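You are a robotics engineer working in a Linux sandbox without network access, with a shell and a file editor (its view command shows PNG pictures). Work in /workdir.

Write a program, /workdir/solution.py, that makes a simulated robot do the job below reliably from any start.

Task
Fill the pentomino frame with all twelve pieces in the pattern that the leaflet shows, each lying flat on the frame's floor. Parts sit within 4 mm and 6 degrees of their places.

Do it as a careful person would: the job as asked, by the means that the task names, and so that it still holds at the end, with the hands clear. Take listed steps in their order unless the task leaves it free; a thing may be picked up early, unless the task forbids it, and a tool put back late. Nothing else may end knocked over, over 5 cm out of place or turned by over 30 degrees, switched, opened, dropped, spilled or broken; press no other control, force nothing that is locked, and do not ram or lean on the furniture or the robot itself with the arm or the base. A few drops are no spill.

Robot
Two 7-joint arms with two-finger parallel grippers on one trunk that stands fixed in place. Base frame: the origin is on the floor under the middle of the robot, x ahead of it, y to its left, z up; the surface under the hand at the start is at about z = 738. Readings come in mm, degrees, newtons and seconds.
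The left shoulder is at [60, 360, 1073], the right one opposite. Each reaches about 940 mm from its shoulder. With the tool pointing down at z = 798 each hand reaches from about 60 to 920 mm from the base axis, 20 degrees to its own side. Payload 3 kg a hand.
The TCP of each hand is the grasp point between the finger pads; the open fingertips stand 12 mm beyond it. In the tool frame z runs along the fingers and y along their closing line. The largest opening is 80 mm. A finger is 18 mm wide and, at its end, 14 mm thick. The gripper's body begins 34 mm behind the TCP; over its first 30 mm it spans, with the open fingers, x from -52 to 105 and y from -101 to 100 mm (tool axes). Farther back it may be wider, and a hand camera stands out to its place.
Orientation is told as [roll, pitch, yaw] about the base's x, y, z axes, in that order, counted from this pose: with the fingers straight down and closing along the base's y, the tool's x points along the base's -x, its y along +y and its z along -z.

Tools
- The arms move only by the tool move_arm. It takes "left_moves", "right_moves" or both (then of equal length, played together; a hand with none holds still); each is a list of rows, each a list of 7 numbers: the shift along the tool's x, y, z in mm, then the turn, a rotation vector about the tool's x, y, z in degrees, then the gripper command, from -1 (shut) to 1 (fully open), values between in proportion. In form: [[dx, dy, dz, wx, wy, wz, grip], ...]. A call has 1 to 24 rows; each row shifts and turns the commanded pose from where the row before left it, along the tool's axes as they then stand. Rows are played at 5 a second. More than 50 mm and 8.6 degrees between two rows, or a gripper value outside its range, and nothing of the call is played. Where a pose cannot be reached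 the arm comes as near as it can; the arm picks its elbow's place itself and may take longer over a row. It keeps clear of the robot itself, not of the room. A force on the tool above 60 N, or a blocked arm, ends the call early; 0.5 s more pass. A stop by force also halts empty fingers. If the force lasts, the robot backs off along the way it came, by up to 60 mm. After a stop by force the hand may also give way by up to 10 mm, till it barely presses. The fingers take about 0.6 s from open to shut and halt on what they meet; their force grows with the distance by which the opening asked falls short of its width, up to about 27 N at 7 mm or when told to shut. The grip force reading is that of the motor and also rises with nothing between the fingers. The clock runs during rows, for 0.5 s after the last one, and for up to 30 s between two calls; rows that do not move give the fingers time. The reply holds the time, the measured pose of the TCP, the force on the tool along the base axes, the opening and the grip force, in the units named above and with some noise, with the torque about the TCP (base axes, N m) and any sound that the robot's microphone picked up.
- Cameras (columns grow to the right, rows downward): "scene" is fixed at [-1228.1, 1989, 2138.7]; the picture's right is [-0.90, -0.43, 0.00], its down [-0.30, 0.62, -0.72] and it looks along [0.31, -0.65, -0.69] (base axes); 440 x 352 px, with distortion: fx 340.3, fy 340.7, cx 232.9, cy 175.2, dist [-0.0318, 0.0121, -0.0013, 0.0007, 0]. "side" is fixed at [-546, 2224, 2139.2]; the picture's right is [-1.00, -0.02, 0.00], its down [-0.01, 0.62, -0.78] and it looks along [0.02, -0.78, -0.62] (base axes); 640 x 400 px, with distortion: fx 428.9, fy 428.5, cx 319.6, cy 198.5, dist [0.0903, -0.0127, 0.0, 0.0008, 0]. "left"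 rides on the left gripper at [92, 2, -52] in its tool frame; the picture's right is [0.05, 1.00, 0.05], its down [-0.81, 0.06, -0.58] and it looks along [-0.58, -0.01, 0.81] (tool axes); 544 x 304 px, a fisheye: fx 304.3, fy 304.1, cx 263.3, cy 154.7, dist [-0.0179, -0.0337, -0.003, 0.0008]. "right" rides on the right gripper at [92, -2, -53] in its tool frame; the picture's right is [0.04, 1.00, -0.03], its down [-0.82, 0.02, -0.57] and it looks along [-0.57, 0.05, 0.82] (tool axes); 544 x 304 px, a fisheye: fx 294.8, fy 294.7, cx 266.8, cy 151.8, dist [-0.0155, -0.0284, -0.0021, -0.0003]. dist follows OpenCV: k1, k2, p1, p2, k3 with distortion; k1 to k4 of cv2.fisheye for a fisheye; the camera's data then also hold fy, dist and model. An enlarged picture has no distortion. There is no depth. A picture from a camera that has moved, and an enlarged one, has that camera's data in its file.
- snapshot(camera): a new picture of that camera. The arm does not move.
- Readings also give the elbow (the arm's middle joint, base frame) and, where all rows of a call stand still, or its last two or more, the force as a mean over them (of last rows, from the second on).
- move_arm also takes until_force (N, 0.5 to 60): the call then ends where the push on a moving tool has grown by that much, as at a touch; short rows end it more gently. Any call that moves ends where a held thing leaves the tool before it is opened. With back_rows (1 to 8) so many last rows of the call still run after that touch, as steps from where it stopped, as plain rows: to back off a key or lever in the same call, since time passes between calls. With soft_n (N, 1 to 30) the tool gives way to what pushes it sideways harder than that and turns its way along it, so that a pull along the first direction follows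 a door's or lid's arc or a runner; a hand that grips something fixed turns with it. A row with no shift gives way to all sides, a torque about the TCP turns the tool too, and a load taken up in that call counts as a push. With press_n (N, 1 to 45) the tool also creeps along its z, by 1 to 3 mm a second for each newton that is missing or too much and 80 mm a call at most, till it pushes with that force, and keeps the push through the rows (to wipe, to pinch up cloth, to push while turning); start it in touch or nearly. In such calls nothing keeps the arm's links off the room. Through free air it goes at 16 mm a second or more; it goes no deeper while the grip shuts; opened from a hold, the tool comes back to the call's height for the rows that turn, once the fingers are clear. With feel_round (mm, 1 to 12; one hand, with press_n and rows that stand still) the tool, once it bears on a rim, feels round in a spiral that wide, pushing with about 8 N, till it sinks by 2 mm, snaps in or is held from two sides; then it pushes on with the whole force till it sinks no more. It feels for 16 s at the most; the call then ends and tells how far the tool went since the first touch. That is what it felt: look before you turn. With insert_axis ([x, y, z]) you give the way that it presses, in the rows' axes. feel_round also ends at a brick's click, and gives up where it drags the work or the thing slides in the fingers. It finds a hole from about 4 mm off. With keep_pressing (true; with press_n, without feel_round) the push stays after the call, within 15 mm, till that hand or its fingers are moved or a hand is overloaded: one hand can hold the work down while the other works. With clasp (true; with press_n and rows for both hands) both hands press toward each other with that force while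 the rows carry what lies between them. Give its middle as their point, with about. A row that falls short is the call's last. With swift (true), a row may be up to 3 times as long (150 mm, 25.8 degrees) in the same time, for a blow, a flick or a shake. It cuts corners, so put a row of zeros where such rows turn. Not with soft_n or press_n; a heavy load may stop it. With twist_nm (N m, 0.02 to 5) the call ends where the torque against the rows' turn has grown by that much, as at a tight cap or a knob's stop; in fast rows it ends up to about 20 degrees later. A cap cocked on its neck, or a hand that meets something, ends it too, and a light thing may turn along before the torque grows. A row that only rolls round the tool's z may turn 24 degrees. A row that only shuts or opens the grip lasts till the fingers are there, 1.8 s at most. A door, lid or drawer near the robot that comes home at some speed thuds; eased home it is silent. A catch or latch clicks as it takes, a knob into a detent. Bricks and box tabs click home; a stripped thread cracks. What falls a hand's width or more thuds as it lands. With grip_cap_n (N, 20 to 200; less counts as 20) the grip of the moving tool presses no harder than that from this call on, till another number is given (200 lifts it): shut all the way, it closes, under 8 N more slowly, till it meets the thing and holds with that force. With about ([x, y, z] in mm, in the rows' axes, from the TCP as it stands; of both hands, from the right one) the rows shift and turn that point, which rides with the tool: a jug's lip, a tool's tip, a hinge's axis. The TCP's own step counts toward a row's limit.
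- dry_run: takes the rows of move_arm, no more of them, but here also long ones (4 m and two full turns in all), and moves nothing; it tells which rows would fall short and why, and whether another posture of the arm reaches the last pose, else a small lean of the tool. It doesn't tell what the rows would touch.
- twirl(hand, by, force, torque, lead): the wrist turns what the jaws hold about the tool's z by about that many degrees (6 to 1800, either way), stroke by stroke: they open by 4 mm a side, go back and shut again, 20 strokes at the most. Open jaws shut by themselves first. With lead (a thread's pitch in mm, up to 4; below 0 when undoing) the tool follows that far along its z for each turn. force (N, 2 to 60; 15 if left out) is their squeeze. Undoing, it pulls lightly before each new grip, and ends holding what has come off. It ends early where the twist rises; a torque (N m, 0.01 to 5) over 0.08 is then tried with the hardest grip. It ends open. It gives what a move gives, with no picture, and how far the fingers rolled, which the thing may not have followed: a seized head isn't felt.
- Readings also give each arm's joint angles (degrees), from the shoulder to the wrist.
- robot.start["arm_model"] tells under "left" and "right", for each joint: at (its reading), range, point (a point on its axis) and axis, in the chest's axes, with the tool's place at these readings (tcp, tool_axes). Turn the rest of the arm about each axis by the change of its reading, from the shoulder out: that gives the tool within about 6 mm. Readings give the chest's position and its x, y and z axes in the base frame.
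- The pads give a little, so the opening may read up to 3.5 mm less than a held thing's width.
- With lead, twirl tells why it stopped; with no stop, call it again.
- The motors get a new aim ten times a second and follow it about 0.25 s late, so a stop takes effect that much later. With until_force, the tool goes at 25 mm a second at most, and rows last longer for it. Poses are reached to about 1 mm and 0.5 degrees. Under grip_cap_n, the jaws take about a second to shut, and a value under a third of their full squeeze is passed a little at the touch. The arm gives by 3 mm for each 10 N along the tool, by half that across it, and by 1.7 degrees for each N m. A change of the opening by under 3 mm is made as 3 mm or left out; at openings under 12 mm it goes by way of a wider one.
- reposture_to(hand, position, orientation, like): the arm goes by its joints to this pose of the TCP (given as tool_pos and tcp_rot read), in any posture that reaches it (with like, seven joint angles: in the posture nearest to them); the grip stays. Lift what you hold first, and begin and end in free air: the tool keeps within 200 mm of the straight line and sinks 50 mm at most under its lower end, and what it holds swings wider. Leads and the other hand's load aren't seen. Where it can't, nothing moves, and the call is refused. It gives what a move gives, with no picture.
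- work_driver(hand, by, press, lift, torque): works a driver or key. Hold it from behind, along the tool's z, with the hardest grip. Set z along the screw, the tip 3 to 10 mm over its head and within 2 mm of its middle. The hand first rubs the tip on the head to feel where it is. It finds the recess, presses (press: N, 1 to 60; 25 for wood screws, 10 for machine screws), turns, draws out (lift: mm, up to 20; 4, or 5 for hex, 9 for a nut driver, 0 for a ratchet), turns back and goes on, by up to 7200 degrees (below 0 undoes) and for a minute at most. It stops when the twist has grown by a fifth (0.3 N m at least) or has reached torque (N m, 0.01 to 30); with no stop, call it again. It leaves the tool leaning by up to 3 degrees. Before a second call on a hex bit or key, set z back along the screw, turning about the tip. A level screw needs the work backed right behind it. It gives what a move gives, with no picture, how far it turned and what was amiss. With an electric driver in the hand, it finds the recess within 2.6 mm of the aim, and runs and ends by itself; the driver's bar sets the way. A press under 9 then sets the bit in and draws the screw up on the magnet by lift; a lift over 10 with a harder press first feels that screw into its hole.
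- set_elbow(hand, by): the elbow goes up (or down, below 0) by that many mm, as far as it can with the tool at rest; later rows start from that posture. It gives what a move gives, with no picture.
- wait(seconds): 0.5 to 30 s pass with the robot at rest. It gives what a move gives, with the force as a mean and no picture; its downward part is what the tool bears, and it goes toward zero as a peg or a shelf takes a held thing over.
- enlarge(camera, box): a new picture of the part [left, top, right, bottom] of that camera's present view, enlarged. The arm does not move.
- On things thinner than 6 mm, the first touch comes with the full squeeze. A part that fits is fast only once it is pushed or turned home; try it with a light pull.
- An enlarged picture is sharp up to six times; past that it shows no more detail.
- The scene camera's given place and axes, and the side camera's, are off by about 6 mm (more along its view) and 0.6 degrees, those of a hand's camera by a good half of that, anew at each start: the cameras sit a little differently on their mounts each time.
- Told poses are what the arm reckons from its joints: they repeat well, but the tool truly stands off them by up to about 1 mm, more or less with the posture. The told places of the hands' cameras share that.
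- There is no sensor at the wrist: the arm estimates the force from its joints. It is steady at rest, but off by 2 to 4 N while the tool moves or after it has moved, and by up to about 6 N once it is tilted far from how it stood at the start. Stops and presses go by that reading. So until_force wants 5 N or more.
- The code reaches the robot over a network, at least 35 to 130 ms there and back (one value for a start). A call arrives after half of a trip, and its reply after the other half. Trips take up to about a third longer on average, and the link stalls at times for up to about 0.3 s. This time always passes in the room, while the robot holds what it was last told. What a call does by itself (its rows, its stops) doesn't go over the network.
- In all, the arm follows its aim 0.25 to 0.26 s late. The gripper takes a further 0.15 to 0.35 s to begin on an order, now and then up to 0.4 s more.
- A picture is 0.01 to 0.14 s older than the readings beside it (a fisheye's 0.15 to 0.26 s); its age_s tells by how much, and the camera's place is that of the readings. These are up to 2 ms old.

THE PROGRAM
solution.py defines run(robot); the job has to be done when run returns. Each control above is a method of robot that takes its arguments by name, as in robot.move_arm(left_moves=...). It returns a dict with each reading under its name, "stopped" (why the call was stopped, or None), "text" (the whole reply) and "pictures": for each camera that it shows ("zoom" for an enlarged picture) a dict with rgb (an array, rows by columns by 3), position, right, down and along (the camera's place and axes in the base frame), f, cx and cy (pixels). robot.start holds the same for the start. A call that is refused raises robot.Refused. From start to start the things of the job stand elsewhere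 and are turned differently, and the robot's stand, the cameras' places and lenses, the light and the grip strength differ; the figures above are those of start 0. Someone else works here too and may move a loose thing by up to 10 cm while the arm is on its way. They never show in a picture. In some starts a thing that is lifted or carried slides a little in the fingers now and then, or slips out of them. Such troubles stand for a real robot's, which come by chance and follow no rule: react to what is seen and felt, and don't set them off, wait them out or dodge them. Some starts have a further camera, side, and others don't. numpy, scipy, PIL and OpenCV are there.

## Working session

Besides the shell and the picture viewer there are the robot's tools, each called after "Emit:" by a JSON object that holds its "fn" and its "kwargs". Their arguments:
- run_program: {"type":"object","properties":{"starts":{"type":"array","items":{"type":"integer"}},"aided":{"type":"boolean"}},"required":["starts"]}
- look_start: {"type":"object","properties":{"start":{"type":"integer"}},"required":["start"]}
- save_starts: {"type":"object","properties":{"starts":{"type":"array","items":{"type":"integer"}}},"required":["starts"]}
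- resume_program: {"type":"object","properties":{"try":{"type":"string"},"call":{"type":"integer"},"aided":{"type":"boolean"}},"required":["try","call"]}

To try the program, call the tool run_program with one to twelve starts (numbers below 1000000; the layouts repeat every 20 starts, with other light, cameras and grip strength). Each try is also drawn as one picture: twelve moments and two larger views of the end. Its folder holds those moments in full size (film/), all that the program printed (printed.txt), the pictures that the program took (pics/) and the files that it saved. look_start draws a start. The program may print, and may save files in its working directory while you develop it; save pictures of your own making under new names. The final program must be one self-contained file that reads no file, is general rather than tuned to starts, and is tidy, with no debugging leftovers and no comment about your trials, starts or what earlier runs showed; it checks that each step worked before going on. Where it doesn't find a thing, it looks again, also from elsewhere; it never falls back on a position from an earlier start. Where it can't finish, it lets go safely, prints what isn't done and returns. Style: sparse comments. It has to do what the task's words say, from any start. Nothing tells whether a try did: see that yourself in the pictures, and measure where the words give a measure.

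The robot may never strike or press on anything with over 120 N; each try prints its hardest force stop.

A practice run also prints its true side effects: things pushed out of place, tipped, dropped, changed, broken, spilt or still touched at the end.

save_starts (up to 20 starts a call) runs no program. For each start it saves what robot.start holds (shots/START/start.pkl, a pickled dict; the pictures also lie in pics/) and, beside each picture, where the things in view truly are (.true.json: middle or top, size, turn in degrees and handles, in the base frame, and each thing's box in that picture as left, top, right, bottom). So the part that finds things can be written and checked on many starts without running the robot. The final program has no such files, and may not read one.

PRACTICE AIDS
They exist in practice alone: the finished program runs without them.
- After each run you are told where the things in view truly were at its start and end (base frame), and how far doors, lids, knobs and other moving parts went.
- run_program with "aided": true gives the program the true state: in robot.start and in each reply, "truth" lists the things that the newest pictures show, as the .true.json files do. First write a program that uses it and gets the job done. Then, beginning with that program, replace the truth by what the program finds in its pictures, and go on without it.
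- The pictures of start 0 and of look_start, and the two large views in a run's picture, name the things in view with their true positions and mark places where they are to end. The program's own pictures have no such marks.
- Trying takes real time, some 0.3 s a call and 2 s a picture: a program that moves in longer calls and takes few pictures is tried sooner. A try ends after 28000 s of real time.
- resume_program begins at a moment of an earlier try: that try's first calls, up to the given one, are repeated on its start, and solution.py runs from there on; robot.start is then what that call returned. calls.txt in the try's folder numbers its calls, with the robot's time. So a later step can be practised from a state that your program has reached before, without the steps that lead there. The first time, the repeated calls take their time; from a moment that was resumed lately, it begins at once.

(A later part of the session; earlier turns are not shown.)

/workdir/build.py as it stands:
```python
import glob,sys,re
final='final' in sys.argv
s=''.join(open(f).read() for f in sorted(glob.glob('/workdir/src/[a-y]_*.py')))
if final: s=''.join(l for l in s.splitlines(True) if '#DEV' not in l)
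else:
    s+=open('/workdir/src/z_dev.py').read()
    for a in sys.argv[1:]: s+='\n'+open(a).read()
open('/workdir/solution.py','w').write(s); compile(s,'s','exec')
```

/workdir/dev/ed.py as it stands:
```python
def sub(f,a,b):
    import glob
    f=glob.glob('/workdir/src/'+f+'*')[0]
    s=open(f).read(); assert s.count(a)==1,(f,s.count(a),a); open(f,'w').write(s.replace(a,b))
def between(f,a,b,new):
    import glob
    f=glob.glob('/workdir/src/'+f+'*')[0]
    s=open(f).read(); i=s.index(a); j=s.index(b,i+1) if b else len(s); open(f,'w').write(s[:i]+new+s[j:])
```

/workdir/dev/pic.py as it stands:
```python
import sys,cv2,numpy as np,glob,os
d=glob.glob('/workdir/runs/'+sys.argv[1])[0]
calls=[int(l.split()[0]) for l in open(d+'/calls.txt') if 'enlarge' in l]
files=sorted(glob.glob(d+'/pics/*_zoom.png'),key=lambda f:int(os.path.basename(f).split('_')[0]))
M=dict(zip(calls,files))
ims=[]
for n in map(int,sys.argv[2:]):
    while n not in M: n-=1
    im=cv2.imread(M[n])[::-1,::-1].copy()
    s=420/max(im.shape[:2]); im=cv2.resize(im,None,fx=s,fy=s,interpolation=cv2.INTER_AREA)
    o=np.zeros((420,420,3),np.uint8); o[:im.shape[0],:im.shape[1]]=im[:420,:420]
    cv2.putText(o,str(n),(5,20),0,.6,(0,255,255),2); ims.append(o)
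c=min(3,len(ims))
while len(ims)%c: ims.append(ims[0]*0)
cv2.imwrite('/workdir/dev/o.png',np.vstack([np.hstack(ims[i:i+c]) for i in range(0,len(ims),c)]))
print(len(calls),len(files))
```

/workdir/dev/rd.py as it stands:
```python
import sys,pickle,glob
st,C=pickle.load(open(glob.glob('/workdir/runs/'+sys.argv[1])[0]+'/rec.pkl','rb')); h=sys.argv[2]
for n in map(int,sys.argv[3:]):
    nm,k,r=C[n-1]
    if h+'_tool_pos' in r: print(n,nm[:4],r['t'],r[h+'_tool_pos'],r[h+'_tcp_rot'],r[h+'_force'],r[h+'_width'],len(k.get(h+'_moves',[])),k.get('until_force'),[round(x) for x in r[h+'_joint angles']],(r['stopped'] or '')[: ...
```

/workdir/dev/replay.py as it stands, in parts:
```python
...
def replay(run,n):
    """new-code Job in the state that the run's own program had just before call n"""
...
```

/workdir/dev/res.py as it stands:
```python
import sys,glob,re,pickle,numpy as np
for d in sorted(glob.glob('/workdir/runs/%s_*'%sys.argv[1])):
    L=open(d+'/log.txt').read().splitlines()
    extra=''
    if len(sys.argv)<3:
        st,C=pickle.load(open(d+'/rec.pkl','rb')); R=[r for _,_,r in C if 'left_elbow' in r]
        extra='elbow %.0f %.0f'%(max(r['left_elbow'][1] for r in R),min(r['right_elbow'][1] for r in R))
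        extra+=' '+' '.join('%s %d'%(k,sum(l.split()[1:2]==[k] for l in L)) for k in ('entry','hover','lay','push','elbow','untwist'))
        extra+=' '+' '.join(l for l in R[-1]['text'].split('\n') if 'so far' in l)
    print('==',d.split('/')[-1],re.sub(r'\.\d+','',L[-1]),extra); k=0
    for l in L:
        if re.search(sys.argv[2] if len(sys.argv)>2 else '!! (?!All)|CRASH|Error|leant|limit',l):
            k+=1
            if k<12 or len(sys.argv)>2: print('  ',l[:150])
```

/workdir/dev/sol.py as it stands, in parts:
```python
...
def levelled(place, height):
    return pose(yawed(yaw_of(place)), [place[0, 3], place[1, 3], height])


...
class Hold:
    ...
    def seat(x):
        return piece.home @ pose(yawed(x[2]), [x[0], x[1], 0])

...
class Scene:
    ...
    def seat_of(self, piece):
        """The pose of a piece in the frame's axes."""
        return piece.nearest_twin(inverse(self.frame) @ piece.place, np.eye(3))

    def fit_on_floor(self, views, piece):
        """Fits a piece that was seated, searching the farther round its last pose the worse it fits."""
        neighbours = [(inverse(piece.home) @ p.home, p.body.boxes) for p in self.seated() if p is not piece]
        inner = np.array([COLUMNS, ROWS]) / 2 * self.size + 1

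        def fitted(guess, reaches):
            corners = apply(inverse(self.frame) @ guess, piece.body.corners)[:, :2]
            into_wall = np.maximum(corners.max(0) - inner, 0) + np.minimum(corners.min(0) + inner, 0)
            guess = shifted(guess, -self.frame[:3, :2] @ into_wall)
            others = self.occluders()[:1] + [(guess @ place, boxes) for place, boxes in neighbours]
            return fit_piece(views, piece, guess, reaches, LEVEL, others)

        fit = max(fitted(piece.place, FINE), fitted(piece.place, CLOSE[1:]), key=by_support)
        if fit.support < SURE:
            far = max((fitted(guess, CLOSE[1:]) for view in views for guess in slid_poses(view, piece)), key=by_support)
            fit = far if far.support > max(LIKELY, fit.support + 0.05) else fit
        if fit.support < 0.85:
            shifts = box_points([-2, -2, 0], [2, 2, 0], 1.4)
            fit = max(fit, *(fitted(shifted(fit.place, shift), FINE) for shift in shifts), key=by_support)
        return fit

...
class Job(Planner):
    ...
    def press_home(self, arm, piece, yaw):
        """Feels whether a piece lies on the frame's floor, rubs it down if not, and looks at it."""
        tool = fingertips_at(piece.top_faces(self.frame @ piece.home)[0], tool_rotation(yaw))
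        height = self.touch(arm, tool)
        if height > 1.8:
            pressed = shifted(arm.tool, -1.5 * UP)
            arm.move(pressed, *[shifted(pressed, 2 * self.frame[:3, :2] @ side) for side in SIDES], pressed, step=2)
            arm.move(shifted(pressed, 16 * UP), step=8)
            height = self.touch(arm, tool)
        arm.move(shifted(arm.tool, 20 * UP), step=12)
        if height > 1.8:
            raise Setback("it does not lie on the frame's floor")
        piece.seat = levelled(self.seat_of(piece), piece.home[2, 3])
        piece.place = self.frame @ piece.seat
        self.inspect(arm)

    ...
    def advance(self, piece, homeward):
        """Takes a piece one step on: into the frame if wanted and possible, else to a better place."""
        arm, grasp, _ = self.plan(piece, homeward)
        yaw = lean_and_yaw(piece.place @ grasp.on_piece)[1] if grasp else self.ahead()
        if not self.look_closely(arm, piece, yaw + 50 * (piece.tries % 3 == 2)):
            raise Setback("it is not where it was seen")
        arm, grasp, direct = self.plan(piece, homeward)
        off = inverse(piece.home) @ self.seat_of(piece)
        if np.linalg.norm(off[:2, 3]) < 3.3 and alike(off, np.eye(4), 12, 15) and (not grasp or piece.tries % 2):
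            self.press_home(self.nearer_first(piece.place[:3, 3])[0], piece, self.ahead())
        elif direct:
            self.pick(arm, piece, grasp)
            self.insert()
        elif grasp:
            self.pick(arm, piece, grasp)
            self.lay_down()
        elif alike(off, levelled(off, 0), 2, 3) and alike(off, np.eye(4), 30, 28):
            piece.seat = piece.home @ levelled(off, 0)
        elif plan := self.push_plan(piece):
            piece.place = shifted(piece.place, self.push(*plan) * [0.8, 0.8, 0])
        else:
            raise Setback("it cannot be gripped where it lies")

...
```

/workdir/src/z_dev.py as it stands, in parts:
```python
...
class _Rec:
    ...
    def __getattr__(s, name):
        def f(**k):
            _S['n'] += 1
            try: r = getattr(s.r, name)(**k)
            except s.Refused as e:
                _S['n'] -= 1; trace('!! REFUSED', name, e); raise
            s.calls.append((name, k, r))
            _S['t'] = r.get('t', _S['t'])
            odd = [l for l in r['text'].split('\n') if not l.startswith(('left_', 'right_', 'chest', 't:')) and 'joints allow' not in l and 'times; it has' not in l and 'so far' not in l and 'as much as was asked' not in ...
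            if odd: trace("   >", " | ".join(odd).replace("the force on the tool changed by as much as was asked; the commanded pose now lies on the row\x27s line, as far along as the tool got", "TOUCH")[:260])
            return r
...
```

```bash
cd /workdir/dev && python3 - <<'E'
from ed import *
sub('k_','''            piece.seat = piece.home @ levelled(off, 0)
''','''            self.seat(piece)
''')
sub('k_','''        piece.seat = levelled(self.seat_of(piece), piece.home[2, 3])
        piece.place = self.frame @ piece.seat
''','''        self.seat(piece)
''')
sub('i_','''    def fit_on_floor(self''','''    def seat(self, piece):
        piece.seat = levelled(self.seat_of(piece), piece.home[2, 3])
        piece.place = self.frame @ piece.seat

    def fit_on_floor(self''')
sub('z_',"and 'so far' not in l","and 'so far' not in l and not (name == 'set_elbow' and l.endswith('row 1'))")
E
cd .. && python3 build.py
```

```text
(no output)
```

Emit:
{"fn": "run_program", "kwargs": {"starts": [1002,1017,1001,1003,1005,1009,1011,1015]}}

```text
start 1002: the program ran to its end; ended at 1864 s after 931 calls; force stops 0; side effects: none; picture: runs/011_start1002/film.png
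truly, at the start (base frame, mm): blue pentomino middle [748.0, -181.0, 767.0], turned 109.0 degrees; yellow pentomino middle [792.0, -274.0, 767.0], turned 174.0 degrees; green pentomino middle [776.0, 273.0, 767.0], turned -135.0 degrees; red pentomino middle [499.0, -229.0, 754.0], turned 51.0 degrees; cream pentomino middle [607.0, -316.0, 767.0], turned -178.0 degrees; purple pentomino middle [703.0, 162.0, 767.0], turned -163.0 degrees; black pentomino middle [861.0, -41.0, 767.0], turned -168.0 degrees; pink pentomino middle [632.0, -457.0, 763.0], turned -178.0 degrees; orange pentomino middle [833.0, 126.0, 767.0], turned 68.0 degrees; teal pentomino middle [796.0, -46.0, 767.0], turned -179.0 degrees; brown pentomino middle [499.0, 42.0, 754.0], turned -148.0 degrees; beige pentomino middle [564.0, 115.0, 767.0], turned 110.0 degrees; pentomino frame middle [632.0, -40.0, 768.0], turned -97.0 degrees; pentomino board middle [703.0, -48.0, 755.0], turned -97.0 degrees; orange t-shirt middle [737.0, 486.0, 788.0], its own corners (two of the hem, then the upper outer ends) [[673.0, 473.0, 750.0], [732.0, 504.0, 749.0], [835.0, 470.0, 749.0], [749.0, 438.0, 749.0]], the middle of its top edge [778.0, 467.0, 788.0], 16% lying open; t-shirt box middle [745.0, 496.0, 772.0], turned 173.0 degrees
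truly, at the end (base frame, mm): blue pentomino middle [613.0, 40.0, 778.0], turned -97.0 degrees; yellow pentomino middle [610.0, 11.0, 778.0], turned -96.0 degrees; green pentomino middle [606.0, -26.0, 778.0], turned -97.0 degrees; red pentomino middle [602.0, -64.0, 778.0], turned -97.0 degrees; cream pentomino middle [588.0, -92.0, 778.0], turned -97.0 degrees; purple pentomino middle [618.0, -87.0, 778.0], turned -97.0 degrees; black pentomino middle [881.0, -44.0, 753.0], turned -47.0 degrees; pink pentomino middle [646.0, -12.0, 778.0], turned -97.0 degrees; orange pentomino middle [660.0, 15.0, 778.0], turned -96.0 degrees; teal pentomino middle [660.0, -52.0, 778.0], turned -97.0 degrees; brown pentomino middle [499.0, 42.0, 754.0], turned -148.0 degrees; beige pentomino middle [665.0, -92.0, 778.0], turned -97.0 degrees
Not done: pieces L, I are not in their places.

start 1017: the program ran to its end; ended at 739 s after 502 calls; force stops 0; side effects: none; picture: runs/011_start1017/film.png
truly, at the start (base frame, mm): blue pentomino middle [579.0, 199.0, 760.0], turned -39.0 degrees; yellow pentomino middle [682.0, -285.0, 766.0], turned -110.0 degrees; green pentomino middle [858.0, 82.0, 766.0], turned -103.0 degrees; red pentomino middle [544.0, -272.0, 766.0], turned -123.0 degrees; cream pentomino middle [482.0, -351.0, 761.0], turned 140.0 degrees; purple pentomino middle [770.0, 141.0, 766.0], turned 144.0 degrees; black pentomino middle [815.0, -19.0, 766.0], turned 163.0 degrees; pink pentomino middle [619.0, -476.0, 761.0], turned -43.0 degrees; orange pentomino middle [643.0, 267.0, 766.0], turned 45.0 degrees; teal pentomino middle [777.0, -237.0, 766.0], turned 24.0 degrees; brown pentomino middle [736.0, 269.0, 766.0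], turned -38.0 degrees; beige pentomino middle [807.0, -146.0, 766.0], turned 52.0 degrees; pentomino frame middle [645.0, -64.0, 767.0], turned -101.0 degrees; pentomino board middle [714.0, -77.0, 754.0], turned -101.0 degrees; orange t-shirt middle [784.0, 458.0, 792.0], its own corners (two of the hem, then the upper outer ends) [[721.0, 445.0, 749.0], [781.0, 471.0, 749.0], [881.0, 430.0, 748.0], [801.0, 399.0, 748.0]], the middle of its top edge [813.0, 440.0, 807.0], 15% lying open
truly, at the end (base frame, mm): blue pentomino middle [631.0, 16.0, 777.0], turned -100.0 degrees; yellow pentomino middle [626.0, -12.0, 777.0], turned -100.0 degrees; green pentomino middle [620.0, -49.0, 777.0], turned -100.0 degrees; red pentomino middle [612.0, -86.0, 777.0], turned -100.0 degrees; cream pentomino middle [598.0, -113.0, 777.0], turned -100.0 degrees; purple pentomino middle [628.0, -109.0, 777.0], turned -100.0 degrees; black pentomino middle [639.0, -149.0, 777.0], turned -100.0 degrees; pink pentomino middle [660.0, -37.0, 777.0], turned -101.0 degrees; orange pentomino middle [675.0, -12.0, 777.0], turned -101.0 degrees; teal pentomino middle [672.0, -79.0, 777.0], turned -100.0 degrees; brown pentomino middle [693.0, -16.0, 777.0], turned -101.0 degrees; beige pentomino middle [674.0, -117.0, 777.0], turned -101.0 degrees
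Getting ready failed: the arm fell short of its pose
Getting ready failed: the arm fell short of its pose
All twelve pieces are in place.

start 1001: the program ran to its end; ended at 574 s after 412 calls; force stops 0; side effects: none; picture: runs/011_start1001/film.png
truly, at the start (base frame, mm): blue pentomino middle [747.0, -340.0, 767.0], turned -27.0 degrees; yellow pentomino middle [639.0, 99.0, 767.0], turned -161.0 degrees; green pentomino middle [757.0, 107.0, 767.0], turned -43.0 degrees; red pentomino middle [568.0, -307.0, 767.0], turned -127.0 degrees; cream pentomino middle [653.0, -446.0, 767.0], turned 6.0 degrees; purple pentomino middle [825.0, -117.0, 767.0], turned -86.0 degrees; black pentomino middle [775.0, 0.0, 767.0], turned 2.0 degrees; pink pentomino middle [844.0, -416.0, 767.0], turned -105.0 degrees; orange pentomino middle [461.0, 148.0, 753.0], turned -122.0 degrees; teal pentomino middle [833.0, -300.0, 767.0], turned -173.0 degrees; brown pentomino middle [552.0, 92.0, 767.0], turned 91.0 degrees; beige pentomino middle [631.0, 229.0, 767.0], turned 75.0 degrees; pentomino frame middle [622.0, -125.0, 768.0], turned -82.0 degrees; pentomino board middle [693.0, -115.0, 755.0], turned -82.0 degrees; orange t-shirt middle [592.0, 416.0, 793.0], its own corners (two of the hem, then the upper outer ends) [[536.0, 383.0, 750.0], [584.0, 427.0, 749.0], [692.0, 419.0, 749.0], [631.0, 363.0, 749.0]], the middle of its top edge [626.0, 408.0, 805.0], 15% lying open; t-shirt box middle [599.0, 422.0, 775.0], turned -172.0 degrees
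truly, at the end (base frame, mm): blue pentomino middle [584.0, -52.0, 778.0], turned -82.0 degrees; yellow pentomino middle [588.0, -79.0, 778.0], turned -172.0 degrees; green pentomino middle [593.0, -117.0, 778.0], turned -82.0 degrees; red pentomino middle [598.0, -155.0, 778.0], turned -82.0 degrees; cream pentomino middle [592.0, -187.0, 778.0], turned -83.0 degrees; purple pentomino middle [620.0, -173.0, 778.0], turned -82.0 degrees; black pentomino middle [643.0, -208.0, 778.0], turned -82.0 degrees; pink pentomino middle [628.0, -94.0, 778.0], turned -83.0 degrees; orange pentomino middle [635.0, -64.0, 778.0], turned -83.0 degrees; teal pentomino middle [652.0, -129.0, 778.0], turned -82.0 degrees; brown pentomino middle [653.0, -62.0, 778.0], turned -82.0 degrees; beige pentomino middle [667.0, -166.0, 778.0], turned -82.0 degrees
All twelve pieces are in place.

start 1003: the program ran to its end; ended at 773 s after 499 calls; force stops 1, the hardest at 78 N; side effects: none; picture: runs/011_start1003/film.png
truly, at the start (base frame, mm): blue pentomino middle [765.0, -268.0, 772.0], turned -7.0 degrees; yellow pentomino middle [647.0, -379.0, 772.0], turned -122.0 degrees; green pentomino middle [504.0, -506.0, 772.0], turned 169.0 degrees; red pentomino middle [807.0, -40.0, 772.0], turned 50.0 degrees; cream pentomino middle [574.0, -530.0, 772.0], turned 130.0 degrees; purple pentomino middle [789.0, -355.0, 772.0], turned -98.0 degrees; black pentomino middle [773.0, -129.0, 772.0], turned 77.0 degrees; pink pentomino middle [670.0, 39.0, 772.0], turned 141.0 degrees; orange pentomino middle [670.0, 206.0, 772.0], turned -75.0 degrees; teal pentomino middle [748.0, -527.0, 772.0], turned 179.0 degrees; brown pentomino middle [490.0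, -67.0, 758.0], turned -146.0 degrees; beige pentomino middle [810.0, 102.0, 772.0], turned -89.0 degrees; pentomino frame middle [616.0, -157.0, 773.0], turned -98.0 degrees; orange t-shirt middle [732.0, 373.0, 797.0], its own corners (two of the hem, then the upper outer ends) [[669.0, 355.0, 754.0], [728.0, 384.0, 753.0], [829.0, 349.0, 753.0], [749.0, 312.0, 753.0]], the middle of its top edge [764.0, 359.0, 809.0], 15% lying open; pentomino board middle [689.0, -167.0, 759.0], turned -98.0 degrees
truly, at the end (base frame, mm): blue pentomino middle [598.0, -74.0, 783.0], turned -98.0 degrees; yellow pentomino middle [594.0, -103.0, 783.0], turned -98.0 degrees; green pentomino middle [589.0, -143.0, 783.0], turned -98.0 degrees; red pentomino middle [584.0, -181.0, 783.0], turned -98.0 degrees; cream pentomino middle [569.0, -211.0, 783.0], turned -98.0 degrees; purple pentomino middle [601.0, -205.0, 783.0], turned -98.0 degrees; black pentomino middle [614.0, -246.0, 783.0], turned -98.0 degrees; pink pentomino middle [630.0, -128.0, 783.0], turned -98.0 degrees; orange pentomino middle [645.0, -101.0, 783.0], turned -98.0 degrees; teal pentomino middle [645.0, -171.0, 783.0], turned -98.0 degrees; brown pentomino middle [664.0, -103.0, 783.0], turned -98.0 degrees; beige pentomino middle [649.0, -211.0, 783.0], turned -98.0 degrees
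All twelve pieces are in place.

start 1005: the program ran to its end; ended at 576 s after 408 calls; force stops 0; side effects: none; picture: runs/011_start1005/film.png
truly, at the start (base frame, mm): blue pentomino middle [515.0, 71.0, 754.0], turned -115.0 degrees; yellow pentomino middle [766.0, -243.0, 760.0], turned 118.0 degrees; green pentomino middle [822.0, 160.0, 760.0], turned 49.0 degrees; red pentomino middle [565.0, -202.0, 760.0], turned 120.0 degrees; cream pentomino middle [482.0, -299.0, 755.0], turned -34.0 degrees; purple pentomino middle [730.0, 159.0, 760.0], turned 97.0 degrees; black pentomino middle [775.0, 17.0, 760.0], turned -83.0 degrees; pink pentomino middle [719.0, -386.0, 760.0], turned 175.0 degrees; orange pentomino middle [578.0, 391.0, 760.0], turned 167.0 degrees; teal pentomino middle [657.0, -188.0, 760.0], turned 65.0 degrees; brown pentomino middle [603.0, 212.0, 760.0], turned -40.0 degrees; beige pentomino middle [751.0, -126.0, 760.0], turned -134.0 degrees; pentomino frame middle [628.0, -1.0, 761.0], turned -96.0 degrees; pentomino board middle [699.0, -9.0, 749.0], turned -96.0 degrees
truly, at the end (base frame, mm): blue pentomino middle [608.0, 77.0, 772.0], turned -96.0 degrees; yellow pentomino middle [605.0, 49.0, 772.0], turned -96.0 degrees; green pentomino middle [602.0, 12.0, 772.0], turned 84.0 degrees; red pentomino middle [598.0, -26.0, 772.0], turned -96.0 degrees; cream pentomino middle [585.0, -54.0, 772.0], turned -97.0 degrees; purple pentomino middle [615.0, -48.0, 772.0], turned -96.0 degrees; black pentomino middle [630.0, -87.0, 772.0], turned 84.0 degrees; pink pentomino middle [641.0, 27.0, 772.0], turned -96.0 degrees; orange pentomino middle [654.0, 53.0, 772.0], turned -96.0 degrees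; teal pentomino middle [656.0, -13.0, 772.0], turned -96.0 degrees; brown pentomino middle [672.0, 51.0, 772.0], turned -96.0 degrees; beige pentomino middle [661.0, -52.0, 772.0], turned -96.0 degrees
All twelve pieces are in place.

start 1009: the program ran to its end; ended at 2269 s after 1315 calls; force stops 0; side effects: none; picture: runs/011_start1009/film.png
truly, at the start (base frame, mm): blue pentomino middle [741.0, 262.0, 756.0], turned -38.0 degrees; yellow pentomino middle [648.0, -444.0, 756.0], turned -68.0 degrees; green pentomino middle [489.0, -506.0, 756.0], turned 176.0 degrees; red pentomino middle [819.0, 237.0, 756.0], turned -60.0 degrees; cream pentomino middle [742.0, 53.0, 756.0], turned 15.0 degrees; purple pentomino middle [824.0, -16.0, 756.0], turned 135.0 degrees; black pentomino middle [755.0, -122.0, 756.0], turned -4.0 degrees; pink pentomino middle [654.0, -334.0, 756.0], turned 178.0 degrees; orange pentomino middle [541.0, 65.0, 742.0], turned 60.0 degrees; teal pentomino middle [823.0, -160.0, 756.0], turned 11.0 degrees; brown pentomino middle [572.0, -296.0, 756.0], turned 51.0 degrees; beige pentomino middle [722.0, -263.0, 756.0], turned 141.0 degrees; pentomino frame middle [629.0, -126.0, 757.0], turned -98.0 degrees; pentomino board middle [702.0, -136.0, 744.0], turned -98.0 degrees; orange t-shirt middle [750.0, 401.0, 781.0], its own corners (two of the hem, then the upper outer ends) [[688.0, 386.0, 739.0], [747.0, 414.0, 738.0], [848.0, 377.0, 738.0], [767.0, 341.0, 738.0]], the middle of its top edge [783.0, 382.0, 795.0], 15% lying open; t-shirt box middle [760.0, 406.0, 764.0], turned 172.0 degrees
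truly, at the end (base frame, mm): blue pentomino middle [612.0, -47.0, 768.0], turned -99.0 degrees; yellow pentomino middle [624.0, 70.0, 756.0], turned -8.0 degrees; green pentomino middle [619.0, 172.0, 756.0], turned -9.0 degrees; red pentomino middle [819.0, 237.0, 756.0], turned -60.0 degrees; cream pentomino middle [742.0, 53.0, 756.0], turned 15.0 degrees; purple pentomino middle [707.0, 130.0, 756.0], turned -9.0 degrees; black pentomino middle [755.0, -122.0, 756.0], turned -4.0 degrees; pink pentomino middle [635.0, -100.0, 768.0], turned -100.0 degrees; orange pentomino middle [657.0, -74.0, 768.0], turned -99.0 degrees; teal pentomino middle [823.0, -160.0, 756.0], turned 11.0 degrees; brown pentomino middle [572.0, -296.0, 756.0], turned 51.0 degrees; beige pentomino middle [654.0, -180.0, 768.0], turned -99.0 degrees
Getting ready failed: the arm fell short of its pose
Getting ready failed: the arm fell short of its pose
Not done: pieces L, X, F, T, Z, P, V, W, I, Y are not in their places.

start 1011: the program ran to its end; ended at 658 s after 467 calls; force stops 0; side effects: none; picture: runs/011_start1011/film.png
truly, at the start (base frame, mm): blue pentomino middle [847.0, -54.0, 768.0], turned -177.0 degrees; yellow pentomino middle [838.0, -176.0, 768.0], turned -164.0 degrees; green pentomino middle [850.0, 107.0, 768.0], turned 52.0 degrees; red pentomino middle [778.0, 274.0, 768.0], turned 97.0 degrees; cream pentomino middle [509.0, -359.0, 762.0], turned 176.0 degrees; purple pentomino middle [730.0, -470.0, 768.0], turned 63.0 degrees; black pentomino middle [766.0, -70.0, 768.0], turned -17.0 degrees; pink pentomino middle [659.0, -284.0, 768.0], turned 94.0 degrees; orange pentomino middle [601.0, -460.0, 768.0], turned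 -43.0 degrees; teal pentomino middle [747.0, 68.0, 768.0], turned 105.0 degrees; brown pentomino middle [714.0, 192.0, 768.0], turned -88.0 degrees; beige pentomino middle [594.0, 122.0, 768.0], turned -23.0 degrees; pentomino frame middle [650.0, -91.0, 769.0], turned -94.0 degrees; pentomino board middle [722.0, -96.0, 756.0], turned -94.0 degrees; orange t-shirt middle [731.0, 443.0, 794.0], its own corners (two of the hem, then the upper outer ends) [[669.0, 424.0, 751.0], [726.0, 457.0, 750.0], [830.0, 428.0, 750.0], [746.0, 388.0, 750.0]], the middle of its top edge [768.0, 425.0, 804.0], 15% lying open
truly, at the end (base frame, mm): blue pentomino middle [627.0, -10.0, 780.0], turned -94.0 degrees; yellow pentomino middle [625.0, -38.0, 780.0], turned -94.0 degrees; green pentomino middle [623.0, -77.0, 780.0], turned -94.0 degrees; red pentomino middle [621.0, -115.0, 780.0], turned -94.0 degrees; cream pentomino middle [608.0, -144.0, 780.0], turned -94.0 degrees; purple pentomino middle [638.0, -137.0, 780.0], turned -94.0 degrees; black pentomino middle [654.0, -177.0, 780.0], turned -94.0 degrees; pink pentomino middle [663.0, -61.0, 780.0], turned -94.0 degrees; orange pentomino middle [674.0, -33.0, 780.0], turned -94.0 degrees; teal pentomino middle [679.0, -101.0, 780.0], turned -94.0 degrees; brown pentomino middle [693.0, -34.0, 780.0], turned -94.0 degrees; beige pentomino middle [686.0, -141.0, 780.0], turned -94.0 degrees
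All twelve pieces are in place.

start 1015: the program ran to its end; ended at 771 s after 528 calls; force stops 0; side effects: none; picture: runs/011_start1015/film.png
truly, at the start (base frame, mm): blue pentomino middle [500.0, 294.0, 750.0], turned 171.0 degrees; yellow pentomino middle [703.0, -194.0, 757.0], turned -85.0 degrees; green pentomino middle [663.0, 328.0, 757.0], turned -120.0 degrees; red pentomino middle [578.0, -237.0, 757.0], turned 35.0 degrees; cream pentomino middle [570.0, -400.0, 757.0], turned 107.0 degrees; purple pentomino middle [672.0, 162.0, 757.0], turned 122.0 degrees; black pentomino middle [794.0, 5.0, 757.0], turned -179.0 degrees; pink pentomino middle [757.0, -451.0, 753.0], turned 128.0 degrees; orange pentomino middle [736.0, 268.0, 757.0], turned -81.0 degrees; teal pentomino middle [808.0, -275.0, 757.0], turned -135.0 degrees; brown pentomino middle [819.0, 122.0, 757.0], turned 95.0 degrees; beige pentomino middle [748.0, -140.0, 757.0], turned 41.0 degrees; pentomino frame middle [621.0, -47.0, 758.0], turned -88.0 degrees; pentomino board middle [692.0, -45.0, 745.0], turned -88.0 degrees; orange t-shirt middle [647.0, 489.0, 780.0], its own corners (two of the hem, then the upper outer ends) [[587.0, 467.0, 740.0], [640.0, 506.0, 739.0], [747.0, 487.0, 739.0], [672.0, 433.0, 739.0]], the middle of its top edge [685.0, 477.0, 790.0], 16% lying open; t-shirt box middle [654.0, 499.0, 762.0], turned -178.0 degrees
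truly, at the end (base frame, mm): blue pentomino middle [593.0, 29.0, 768.0], turned -88.0 degrees; yellow pentomino middle [593.0, 1.0, 768.0], turned -88.0 degrees; green pentomino middle [594.0, -36.0, 768.0], turned 92.0 degrees; red pentomino middle [595.0, -74.0, 768.0], turned -88.0 degrees; cream pentomino middle [586.0, -103.0, 768.0], turned -89.0 degrees; purple pentomino middle [614.0, -93.0, 768.0], turned -88.0 degrees; black pentomino middle [634.0, -130.0, 768.0], turned -89.0 degrees; pink pentomino middle [631.0, -17.0, 768.0], turned -89.0 degrees; orange pentomino middle [640.0, 12.0, 768.0], turned -89.0 degrees; teal pentomino middle [651.0, -54.0, 768.0], turned -89.0 degrees; brown pentomino middle [658.0, 12.0, 768.0], turned -88.0 degrees; beige pentomino middle [661.0, -92.0, 768.0], turned -88.0 degrees
All twelve pieces are in place.
```

```bash
cd /workdir && python3 dev/res.py 011 | cut -c1-170 | awk '/^==/{k=0} {if(k++<7)print}'; grep -c REFUSED runs/011*/log.txt
```

```text
== 011_start1001 412 end: real 547 cpu 29 sim 573 elbow 361 -425 entry 13 hover 12 lay 1 push 1 elbow 5 untwist 0 
== 011_start1002 931 end: real 1726 cpu 449 sim 1864 elbow 363 -368 entry 11 hover 10 lay 2 push 10 elbow 16 untwist 0 
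   51 !! Piece L: it is not where it was seen
   65 !! Piece L: it cannot be gripped where it lies
   84 !! Piece L: the fingers did not close on it
   117 !! Piece L: it cannot be gripped where it lies
   131 !! Piece L: it is not where it was seen
   355 !! Piece Z: stopped in row 6 (left hand): the held thing left the tool; the commanded pose is now the measured one
== 011_start1003 499 end: real 959 cpu 62 sim 772 elbow 361 -425 entry 12 hover 12 lay 2 push 0 elbow 9 untwist 0 stops so far: 1, the hardest at 78 N
   54    > stopped in row 17 (left hand): the force on the tool passed its limit at 78 N (the readings are from after the stop); the commanded pose is no
   54 !! Piece L: stopped in row 17 (left hand): the force on the tool passed its limit at 78 N (the readings are from after the stop); the commanded pos
   73 !! Piece L: it is not under the fingers
   200 !! Piece F: the arm fell short of its pose
   324 !! Piece P: it is not under the fingers
== 011_start1005 408 end: real 546 cpu 28 sim 576 elbow 361 -392 entry 12 hover 12 lay 0 push 0 elbow 11 untwist 0 
== 011_start1009 1315 end: real 1919 cpu 229 sim 2268 elbow 391 -431 entry 15 hover 21 lay 12 push 25 elbow 25 untwist 0 
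   5 !! Getting ready failed: the arm fell short of its pose
   10 !! Getting ready failed: the arm fell short of its pose
   56 !! Piece L: the arm fell short of its pose
   72 !! Piece L: stopped in row 5 (right hand): the force on the tool changed by as much as was asked; the commanded pose now lies on the row's line, as
   85 !! Piece L: the arm fell short of its pose
   103 !! Piece L: it is not under the fingers
== 011_start1011 467 end: real 639 cpu 36 sim 658 elbow 363 -379 entry 12 hover 12 lay 3 push 0 elbow 9 untwist 0 
   221 !! Piece T: the arm fell short of its pose
== 011_start1015 528 end: real 714 cpu 45 sim 770 elbow 415 -434 entry 14 hover 12 lay 3 push 0 elbow 16 untwist 0 
   99 !! Piece N: it is not under the fingers
   185 !! Piece X: stopped in row 4 (right hand): the held thing left the tool; the commanded pose is now the measured one
   485 !! Piece Y: stopped in row 12 (right hand): the held thing left the tool; the commanded pose is now the measured one
== 011_start1017 502 end: real 684 cpu 39 sim 738 elbow 361 -396 entry 12 hover 12 lay 3 push 0 elbow 13 untwist 0 
   5 !! Getting ready failed: the arm fell short of its pose
   10 !! Getting ready failed: the arm fell short of its pose
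   183 !! Piece F: stopped in row 6 (right hand): the held thing left the tool; the commanded pose is now the measured one
   268 !! Piece Z: stopped in row 3 (left hand): the held thing left the tool; the commanded pose is now the measured one
runs/011_start1001/log.txt:0
runs/011_start1002/log.txt:0
runs/011_start1003/log.txt:0
runs/011_start1005/log.txt:0
runs/011_start1009/log.txt:0
runs/011_start1011/log.txt:0
runs/011_start1015/log.txt:0
runs/011_start1017/log.txt:0
```

```bash
cd /workdir && sed -n 1,60p runs/011_start1009/log.txt | cut -c1-190; echo; sed -n 1,40p runs/011_start1002/log.txt | grep -v "found [^L]" | cut -c1-150
```

```text
3 frame 0.90 222.25 [621.92 -127.20 754.97]
5 !! Getting ready failed: the arm fell short of its pose
8 frame 0.91 222.25 [622.01 -127.09 755.48]
10 !! Getting ready failed: the arm fell short of its pose
13 frame 0.90 222.25 [622.19 -126.71 755.70]
16 calib left 0.99 222.25
18 calib left 0.86 228.00
19 elbow left [339.90 254.00 1203.90] [287.80 194.10 1238.10] 18.46 [-2.22 -0.63 0.76 0.08 -0.10 -0.00]
21 calib left 0.99 222.20
23 touch -8.08
28 calib right 0.99 228.00
30 calib right 0.81 228.00
33 calib right 0.78 228.00
35 calib right 0.95 222.25
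37 touch -1.26
38 size 19.80 [621.08 -129.14 746.43] -98.85 [-0.01]
42 plan [159.00 41.50 0.00] True 1.00
42 order LNUXFTZPVWIY
54 found L 0.91 (562 -299 764) yaw 48 tilt 13
54 found N 0.99 (532 64 744) yaw 59 tilt 3
54 found U 0.93 (735 261 761) yaw -39 tilt 10
54 found X 0.97 (638 -449 762) yaw 22 tilt 12
54 found F 0.95 (645 -337 761) yaw 179 tilt 10
54 found T 0.96 (816 -165 756) yaw 11 tilt 0
54 found Z 0.92 (478 -509 758) yaw 174 tilt 5
54 found P 0.98 (710 -270 766) yaw 139 tilt 3
54 found V 0.99 (817 -21 758) yaw 133 tilt 3
54 found W 0.92 (813 234 756) yaw -60 tilt 0
54 found I 0.99 (748 -125 756) yaw -5 tilt 0
54 found Y 0.97 (734 50 756) yaw 14 tilt 0
56 !! Piece L: the arm fell short of its pose
65 found L 0.96 (561 -299 768) yaw 48 tilt 18
65 found N 0.99 (532 65 744) yaw 59 tilt 3
65 found U 0.95 (735 261 759) yaw -40 tilt 9
65 found X 0.83 (639 -448 760) yaw -69 tilt 6
65 found F 1.00 (647 -337 757) yaw 177 tilt 1
65 found T 0.96 (815 -165 756) yaw 11 tilt 0
65 found Z 0.96 (478 -508 759) yaw 174 tilt 5
65 found P 0.99 (710 -270 767) yaw 139 tilt 3
65 found V 0.99 (817 -20 758) yaw 134 tilt 2
65 found W 0.94 (812 235 758) yaw -62 tilt 4
65 found I 1.00 (747 -126 756) yaw -5 tilt 0
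65 found Y 0.95 (736 51 756) yaw 14 tilt 0
68 close L left 0.98 (568 -291 756) yaw 50 tilt 0
71 above 0.81 90.00 [-3.04 1.02 0.42 -0.23 0.08 -0.07]
72 !! Piece L: stopped in row 5 (right hand): the force on the tool changed by as much as was asked; the commanded pose now lies on the row's line, as far along as the tool got
83 found L 0.98 (562 -299 765) yaw 49 tilt 13
83 found N 0.99 (530 65 746) yaw 59 tilt 9
83 found U 0.94 (737 261 760) yaw -39 tilt 10
83 found X 1.00 (639 -447 766) yaw 110 tilt 20
83 found F 0.91 (645 -336 761) yaw 179 tilt 11
83 found T 0.97 (816 -165 756) yaw 11 tilt 0
83 found Z 0.92 (479 -508 756) yaw -6 tilt 0
83 found P 0.98 (710 -270 767) yaw 139 tilt 3
83 found V 0.99 (818 -20 757) yaw 134 tilt 2
83 found W 0.94 (815 235 760) yaw -62 tilt 5
83 found I 0.98 (747 -125 756) yaw -5 tilt 0
83 found Y 0.93 (735 51 756) yaw 14 tilt 0
85 !! Piece L: the arm fell short of its pose
94 found L 0.94 (562 -300 764) yaw 48 tilt 13

3 frame 0.89 222.25 [632.02 -37.17 749.97]
6 calib left 0.97 222.25
8 calib left 0.99 249.75
10 elbow left [310.90 295.80 1271.00] [287.00 260.00 1285.10] 43.07 [-32.07 20.46 -1.68 -0.20 0.09 179.69]
12 calib left 0.99 228.00
14 calib left 0.99 222.20
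16 touch 2.38
21 calib right 0.95 228.00
23 calib right 0.98 228.00
25 elbow right [279.90 -311.10 1308.80] [272.10 -296.10 1313.10] -48.87 [4.96 -9.43 0.21 -0.12 0.28 -175.72]
27 calib right 0.97 228.00
29 calib right 0.95 222.25
31 touch 0.51
32 size 19.11 [631.63 -39.53 758.08] -96.58 [-0.24 0.26]
36 plan [147.78 45.89 -9.61] True 1.00
36 order LNUXFTZPVWIY
48 found L 0.77 (848 -235 778) yaw 79 tilt 24
48 found L 0.88 (848 -114 777) yaw -92 tilt 130
51 close L right 0.55 (846 -126 782) yaw 84 tilt 53
51 !! Piece L: it is not where it was seen
62 found L 0.84 (848 -234 778) yaw 80 tilt 32
```

```bash
cd /workdir/dev && python3 rd.py 011_start1009 left 1 2 4 5 6 7 9 10 11 12 14 15 17 19 20 22 23; python3 rd.py 011_start1009 right 2 4 25 26 27 29 31 32 34 36 37;  python3 rd.py 011_start1003 left 52 53 54 55; sed -n 1,32p ../runs/011_start1003/log.txt | grep -v "found [^L]" | cut -c1-150; python3 pic.py 011_start1009 16 18 21 28 30 33
```

```text
1 repo 2.2 [366.8, 360.0, 1381.1] [0.3, -0.1, 0.2] [2.9, -2.9, -2.8] 80.0 0 None [0, -35, 0, 105, 0, 110, 0] 
2 move 4.0 [366.9, 360.2, 1381.0] [0.3, 0.0, 0.2] [2.1, -2.1, -0.1] 80.0 0 None [0, -35, 0, 105, 0, 110, 0] 
4 repo 6.7 [367.1, 359.8, 1381.0] [0.3, 0.0, 0.2] [2.3, -2.3, 0.1] 80.0 0 None [0, -35, 0, 105, 0, 110, 0] 
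5 move 10.7 [594.0, -131.3, 993.1] [-0.4, 10.1, -8.8] [2.6, -2.7, 0.6] 80.0 17 None [26, 46, 24, 64, -11, 81, 38] 
6 repo 13.7 [367.1, 360.2, 1381.0] [0.1, -0.2, 0.2] [3.6, -2.9, 0.0] 80.0 0 None [0, -35, 0, 105, 0, 110, 0] 
7 move 16.9 [366.9, 360.3, 1381.1] [0.2, -0.1, 0.2] [1.9, -3.4, -0.4] 80.0 0 None [0, -35, 0, 105, 0, 110, 0] 
9 repo 19.7 [367.0, 359.5, 1381.0] [0.2, -0.1, 0.2] [1.9, -2.2, 0.5] 80.0 0 None [0, -35, 0, 105, 0, 110, 0] 
10 move 24.1 [606.7, -143.7, 911.1] [0.2, 0.1, 47.6] [3.2, -0.4, -0.4] 80.0 19 None [26, 48, 25, 74, -20, 62, 100] 
11 repo 27.3 [366.8, 360.5, 1380.8] [0.1, -0.1, 0.2] [2.9, -2.4, -2.2] 80.0 0 None [0, -35, 0, 105, 0, 110, 0] 
12 move 30.5 [367.0, 360.1, 1380.8] [0.1, 0.0, 0.2] [2.2, -2.4, -0.7] 80.0 0 None [0, -35, 0, 105, 0, 110, 0] 
14 repo 34.0 [367.0, 360.1, 1380.8] [0.1, 0.0, 0.2] [1.6, -2.7, 0.4] 80.0 0 None [0, -35, 0, 105, 0, 110, 0] 
15 move 38.4 [603.7, -139.4, 912.1] [0.0, 0.0, 28.8] [2.1, -2.7, -0.2] 80.0 19 None [25, 46, 24, 76, -20, 61, 81] 
17 move 43.9 [629.9, -115.7, 909.3] [-0.1, 0.0, -128.8] [1.4, -3.7, 0.6] 80.0 24 None [9, 56, 47, 73, -41, 68, -70] 
19 set_ 45.8 [629.9, -115.7, 909.3] [-0.1, -0.1, -128.7] [2.6, -2.0, 0.3] 80.0 0 None [33, 45, 9, 75, -8, 60, -85] 
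20 move 49.8 [614.2, -130.3, 887.0] [-0.1, 0.0, -18.5] [0.8, -0.7, 0.8] 80.0 17 None [47, 46, -8, 77, 7, 57, 19] 
22 move 51.4 [620.4, -129.9, 807.1] [0.0, 0.4, -8.3] [2.7, -3.0, 1.5] 19.8 4 None [48, 55, -10, 74, 11, 52, 28] 
23 move 54.1 [620.5, -129.9, 785.4] [0.0, 0.4, -8.3] [2.7, -2.2, 1.4] 19.8 11 7 [48, 58, -10, 73, 11, 51, 28] 
2 move 4.0 [603.4, -47.3, 1085.6] [0.0, 10.1, -0.2] [0.0, -1.4, -0.7] 80.0 6 None [21, 19, 9, 89, 2, 80, 29] 
4 repo 6.7 [367.0, -360.4, 1381.1] [-0.1, 0.1, 0.0] [-0.3, 0.7, -0.7] 80.0 0 None [0, -35, 0, 105, 0, 110, 0] 
25 move 56.6 [368.2, -360.1, 1380.3] [0.0, 0.1, 0.0] [-1.7, -0.7, -0.9] 80.0 0 None [0, -35, 0, 105, 0, 110, 0] 
26 repo 59.6 [368.0, -359.9, 1380.5] [-0.1, 0.0, 0.0] [-1.1, -0.9, -0.4] 80.0 0 None [0, -35, 0, 105, 0, 110, 0] 
27 move 63.7 [660.3, -142.0, 1016.9] [0.1, 19.9, -8.4] [-0.6, -1.0, -1.6] 80.0 14 None [8, 31, 12, 82, 3, 86, 27] 
29 move 66.5 [614.6, -127.3, 941.8] [0.4, 0.1, -64.4] [0.4, 0.7, 0.2] 80.0 10 None [20, 18, 3, 115, -1, 47, 88] 
31 move 72.2 [628.4, -130.3, 920.0] [-0.1, 0.1, 111.3] [-0.6, -0.6, 0.2] 80.0 24 None [-4, 24, 27, 112, -15, 47, -80] 
32 move 73.2 [628.3, -130.2, 920.0] [-0.1, 0.1, 111.1] [-0.4, -0.8, 0.3] 80.0 2 None [-4, 24, 27, 113, -15, 47, -79] 
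34 move 77.5 [627.7, -133.7, 897.3] [0.3, -0.1, 1.3] [-0.7, -1.7, -0.1] 80.0 17 None [13, 24, 9, 114, -5, 43, 24] 
36 move 79.2 [621.4, -128.8, 786.7] [-0.1, -0.1, -8.7] [-0.6, 0.1, 0.9] 20.0 5 None [17, 36, 5, 113, -6, 31, 35] 
37 move 82.3 [621.0, -128.8, 770.3] [-0.1, -0.1, -8.6] [-0.1, -1.4, 1.2] 20.0 12 7 [18, 38, 5, 113, -6, 29, 35] stopped in row 12 (right hand): the force on the tool changed by as mu
52 move 111.8 [712.3, 297.7, 870.6] [-8.5, 14.2, -21.2] [1.3, -0.5, -0.9] 35.4 24 None [31, 47, -35, 84, 30, 74, -32] 
53 set_ 113.1 [712.1, 297.4, 870.6] [-8.4, 14.2, -21.5] [0.6, -0.2, -0.5] 35.4 0 None [20, 43, -20, 85, 18, 71, -26] 
54 move 117.3 [727.3, 292.4, 820.1] [23.5, 10.1, 77.8] [2.0, 1.2, 4.7] 35.6 17 None [24, 61, -32, 65, 32, 87, 66] stopped in row 17 (left hand): the force on the tool passed its limit 
55 set_ 118.8 [727.4, 291.9, 820.6] [23.4, 10.1, 77.8] [-0.7, 0.3, 2.3] 35.6 0 None [9, 56, -8, 66, 12, 83, 75] 
3 frame 0.96 217.00 [613.06 -154.39 776.00]
6 calib left 0.97 222.20
8 calib left 0.99 224.00
10 elbow left [326.00 211.10 1190.00] [307.00 191.00 1205.00] 43.88 [0.37 -24.17 6.82 0.27 0.12 176.34]
12 calib left 0.97 223.00
14 calib left 0.99 222.25
16 touch -6.15
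21 calib right 0.98 228.00
23 calib right 0.99 228.00
26 calib right 0.99 228.00
28 calib right 0.99 222.25
30 touch -0.50
31 size 19.69 [616.11 -156.81 762.24] -97.58 [0.25 -0.25]
35 plan [163.50 46.00 0.00] True 1.00
35 order LNUXFTZPVWIY
47 found L 0.70 (672 -84 798) yaw -91 tilt 34
47 found L 0.81 (707 309 765) yaw -0 tilt 111
51 close L left 0.65 (682 287 792) yaw 163 tilt 38
53 elbow left [322.90 258.00 1236.90] [325.90 293.10 1251.10] -46.06 [23.34 -0.19 -13.34 22.19 -10.35 -168.42]
54    > stopped in row 17 (left hand): the force on the tool passed its limit at 78 N (the readings are from after the stop); the commanded pose is no
54 !! Piece L: stopped in row 17 (left hand): the force on the tool passed its limit at 78 N (the readings are from after the stop); the commanded pos
410 410
```

View /workdir/dev/o.png

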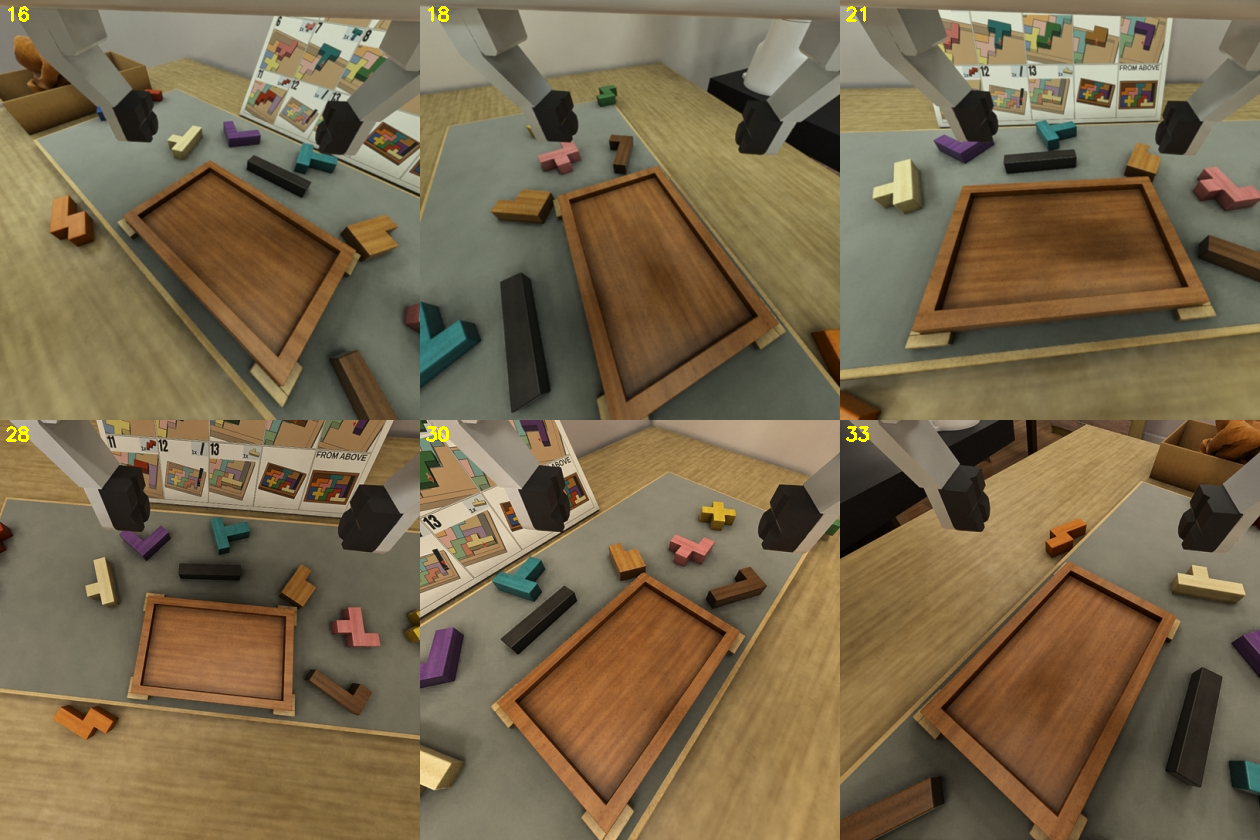

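```bash
cd /workdir/dev && sed -n 62,110p ../src/d_find.py; grep "found L\|close L" ../runs/011_start1002/log.txt | head -12;  grep "found L\|close L" ../runs/011_start1003/log.txt; python3 pic.py 011_start1002 40 42 51; cp o.png o1.png; python3 pic.py 011_start1003 39 41 51; python3 -c "
import cv2,numpy as np
cv2.imwrite('o.png',np.vstack([cv2.imread('o1.png'),cv2.imread('o.png')]))"
```

```text
    templates = [chart.marks(scale * points @ yawed(yaw).T, directions @ yawed(yaw).T, 1 / len(rim))
                 for yaw, scale in choices]
    _, point, number = chart.match(templates)[0]
    yaw, scale = choices[number]
    guess = pose(yawed(yaw), view.eye + (point - view.eye) / scale - UP * WALL_TOP * size)
    return fit_frame(view, body, guess)


def fit_frame(view, body, guess):
    """Fits from several starts, since a wall's outer edge can be mistaken for its inner one."""
    best = Fit(guess)
    for nudge in 7 * np.vstack([np.zeros(3), np.eye(3), -np.eye(3)]):
        fit = fit_edges([view], body, shifted(guess, nudge), (8, 5, 3, 2, 1), (20, 20, 20, 0.2, 0.2, 5))
        best = max(best, fit, key=by_support)
        if best.support > 0.94:
            break
    return fit_edges([view], body, best.place, (1.5, 1, 1))


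def calibrate(sightings, touches, size):
    """Finds each camera's mounting error, the frame's pose and the cell size.

    A sighting is (hand, the camera's told pose, the frame's pose in the camera for that size).
    A touch is a height at which the fingertips met the frame's floor.
    """
    hands = sorted({hand for hand, _, _ in sightings})
    first = sightings[0][1] @ sightings[0][2]

    def unpack(x):
        errors = {hand: pose(turn(e[3:]), e[:3]) for hand, e in zip(hands, x[5:].reshape(-1, 6))}
        return errors, pose(yawed(x[3]), x[:3]), size * x[4]

    def misses(x):
        errors, frame, _ = unpack(x)
        result = [(x[5:].reshape(-1, 6) / [4, 4, 4, 0.6, 0.6, 0.6]).ravel(), [(x[4] - 1) / 0.03],
                  (np.array(touches) - x[2] - FLOOR * size * x[4]) / 0.15]
        for hand, told, seen in sightings:
            off = inverse(frame) @ told @ errors[hand] @ pose(seen[:3, :3], seen[:3, 3] * x[4])
            result += [off[:3, 3] / 0.4, turn_of(off) / 0.1]
        return np.concatenate(result)

    start = np.r_[first[:3, 3], yaw_of(first), 1.0, np.zeros(6 * len(hands))]
    return unpack(least_squares(misses, start, loss="soft_l1", f_scale=2.0, x_scale="jac").x)

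48 found L 0.77 (848 -235 778) yaw 79 tilt 24
48 found L 0.88 (848 -114 777) yaw -92 tilt 130
51 close L right 0.55 (846 -126 782) yaw 84 tilt 53
62 found L 0.84 (848 -234 778) yaw 80 tilt 32
65 close L right 0.69 (859 -240 761) yaw 80 tilt 30
76 found L 0.62 None
76 found L 0.88 (840 -111 786) yaw 95 tilt 51
79 close L right 0.74 (839 -149 787) yaw -92 tilt 125
98 found L 0.84 (845 -247 781) yaw 87 tilt 39
101 close L right 0.70 (872 -225 772) yaw 83 tilt 32
110 close L right 0.76 (850 -219 761) yaw -97 tilt 118
117 close L right 0.75 (862 -185 749) yaw -96 tilt 122
47 found L 0.70 (672 -84 798) yaw -91 tilt 34
47 found L 0.81 (707 309 765) yaw -0 tilt 111
51 close L left 0.65 (682 287 792) yaw 163 tilt 38
64 found L 0.68 (634 -252 796) yaw 173 tilt 3
64 found L 0.77 (645 317 778) yaw 179 tilt 69
66 found L 0.63 (645 317 778) yaw 179 tilt 69
66 found L 0.82 (680 -105 799) yaw -98 tilt 125
68 close L right 0.69 (678 -128 791) yaw -95 tilt 98
83 found L 0.91 (491 -68 758) yaw -146 tilt 0
85 close L right 0.86 (490 -67 758) yaw -145 tilt 0
268 268
143 143
```

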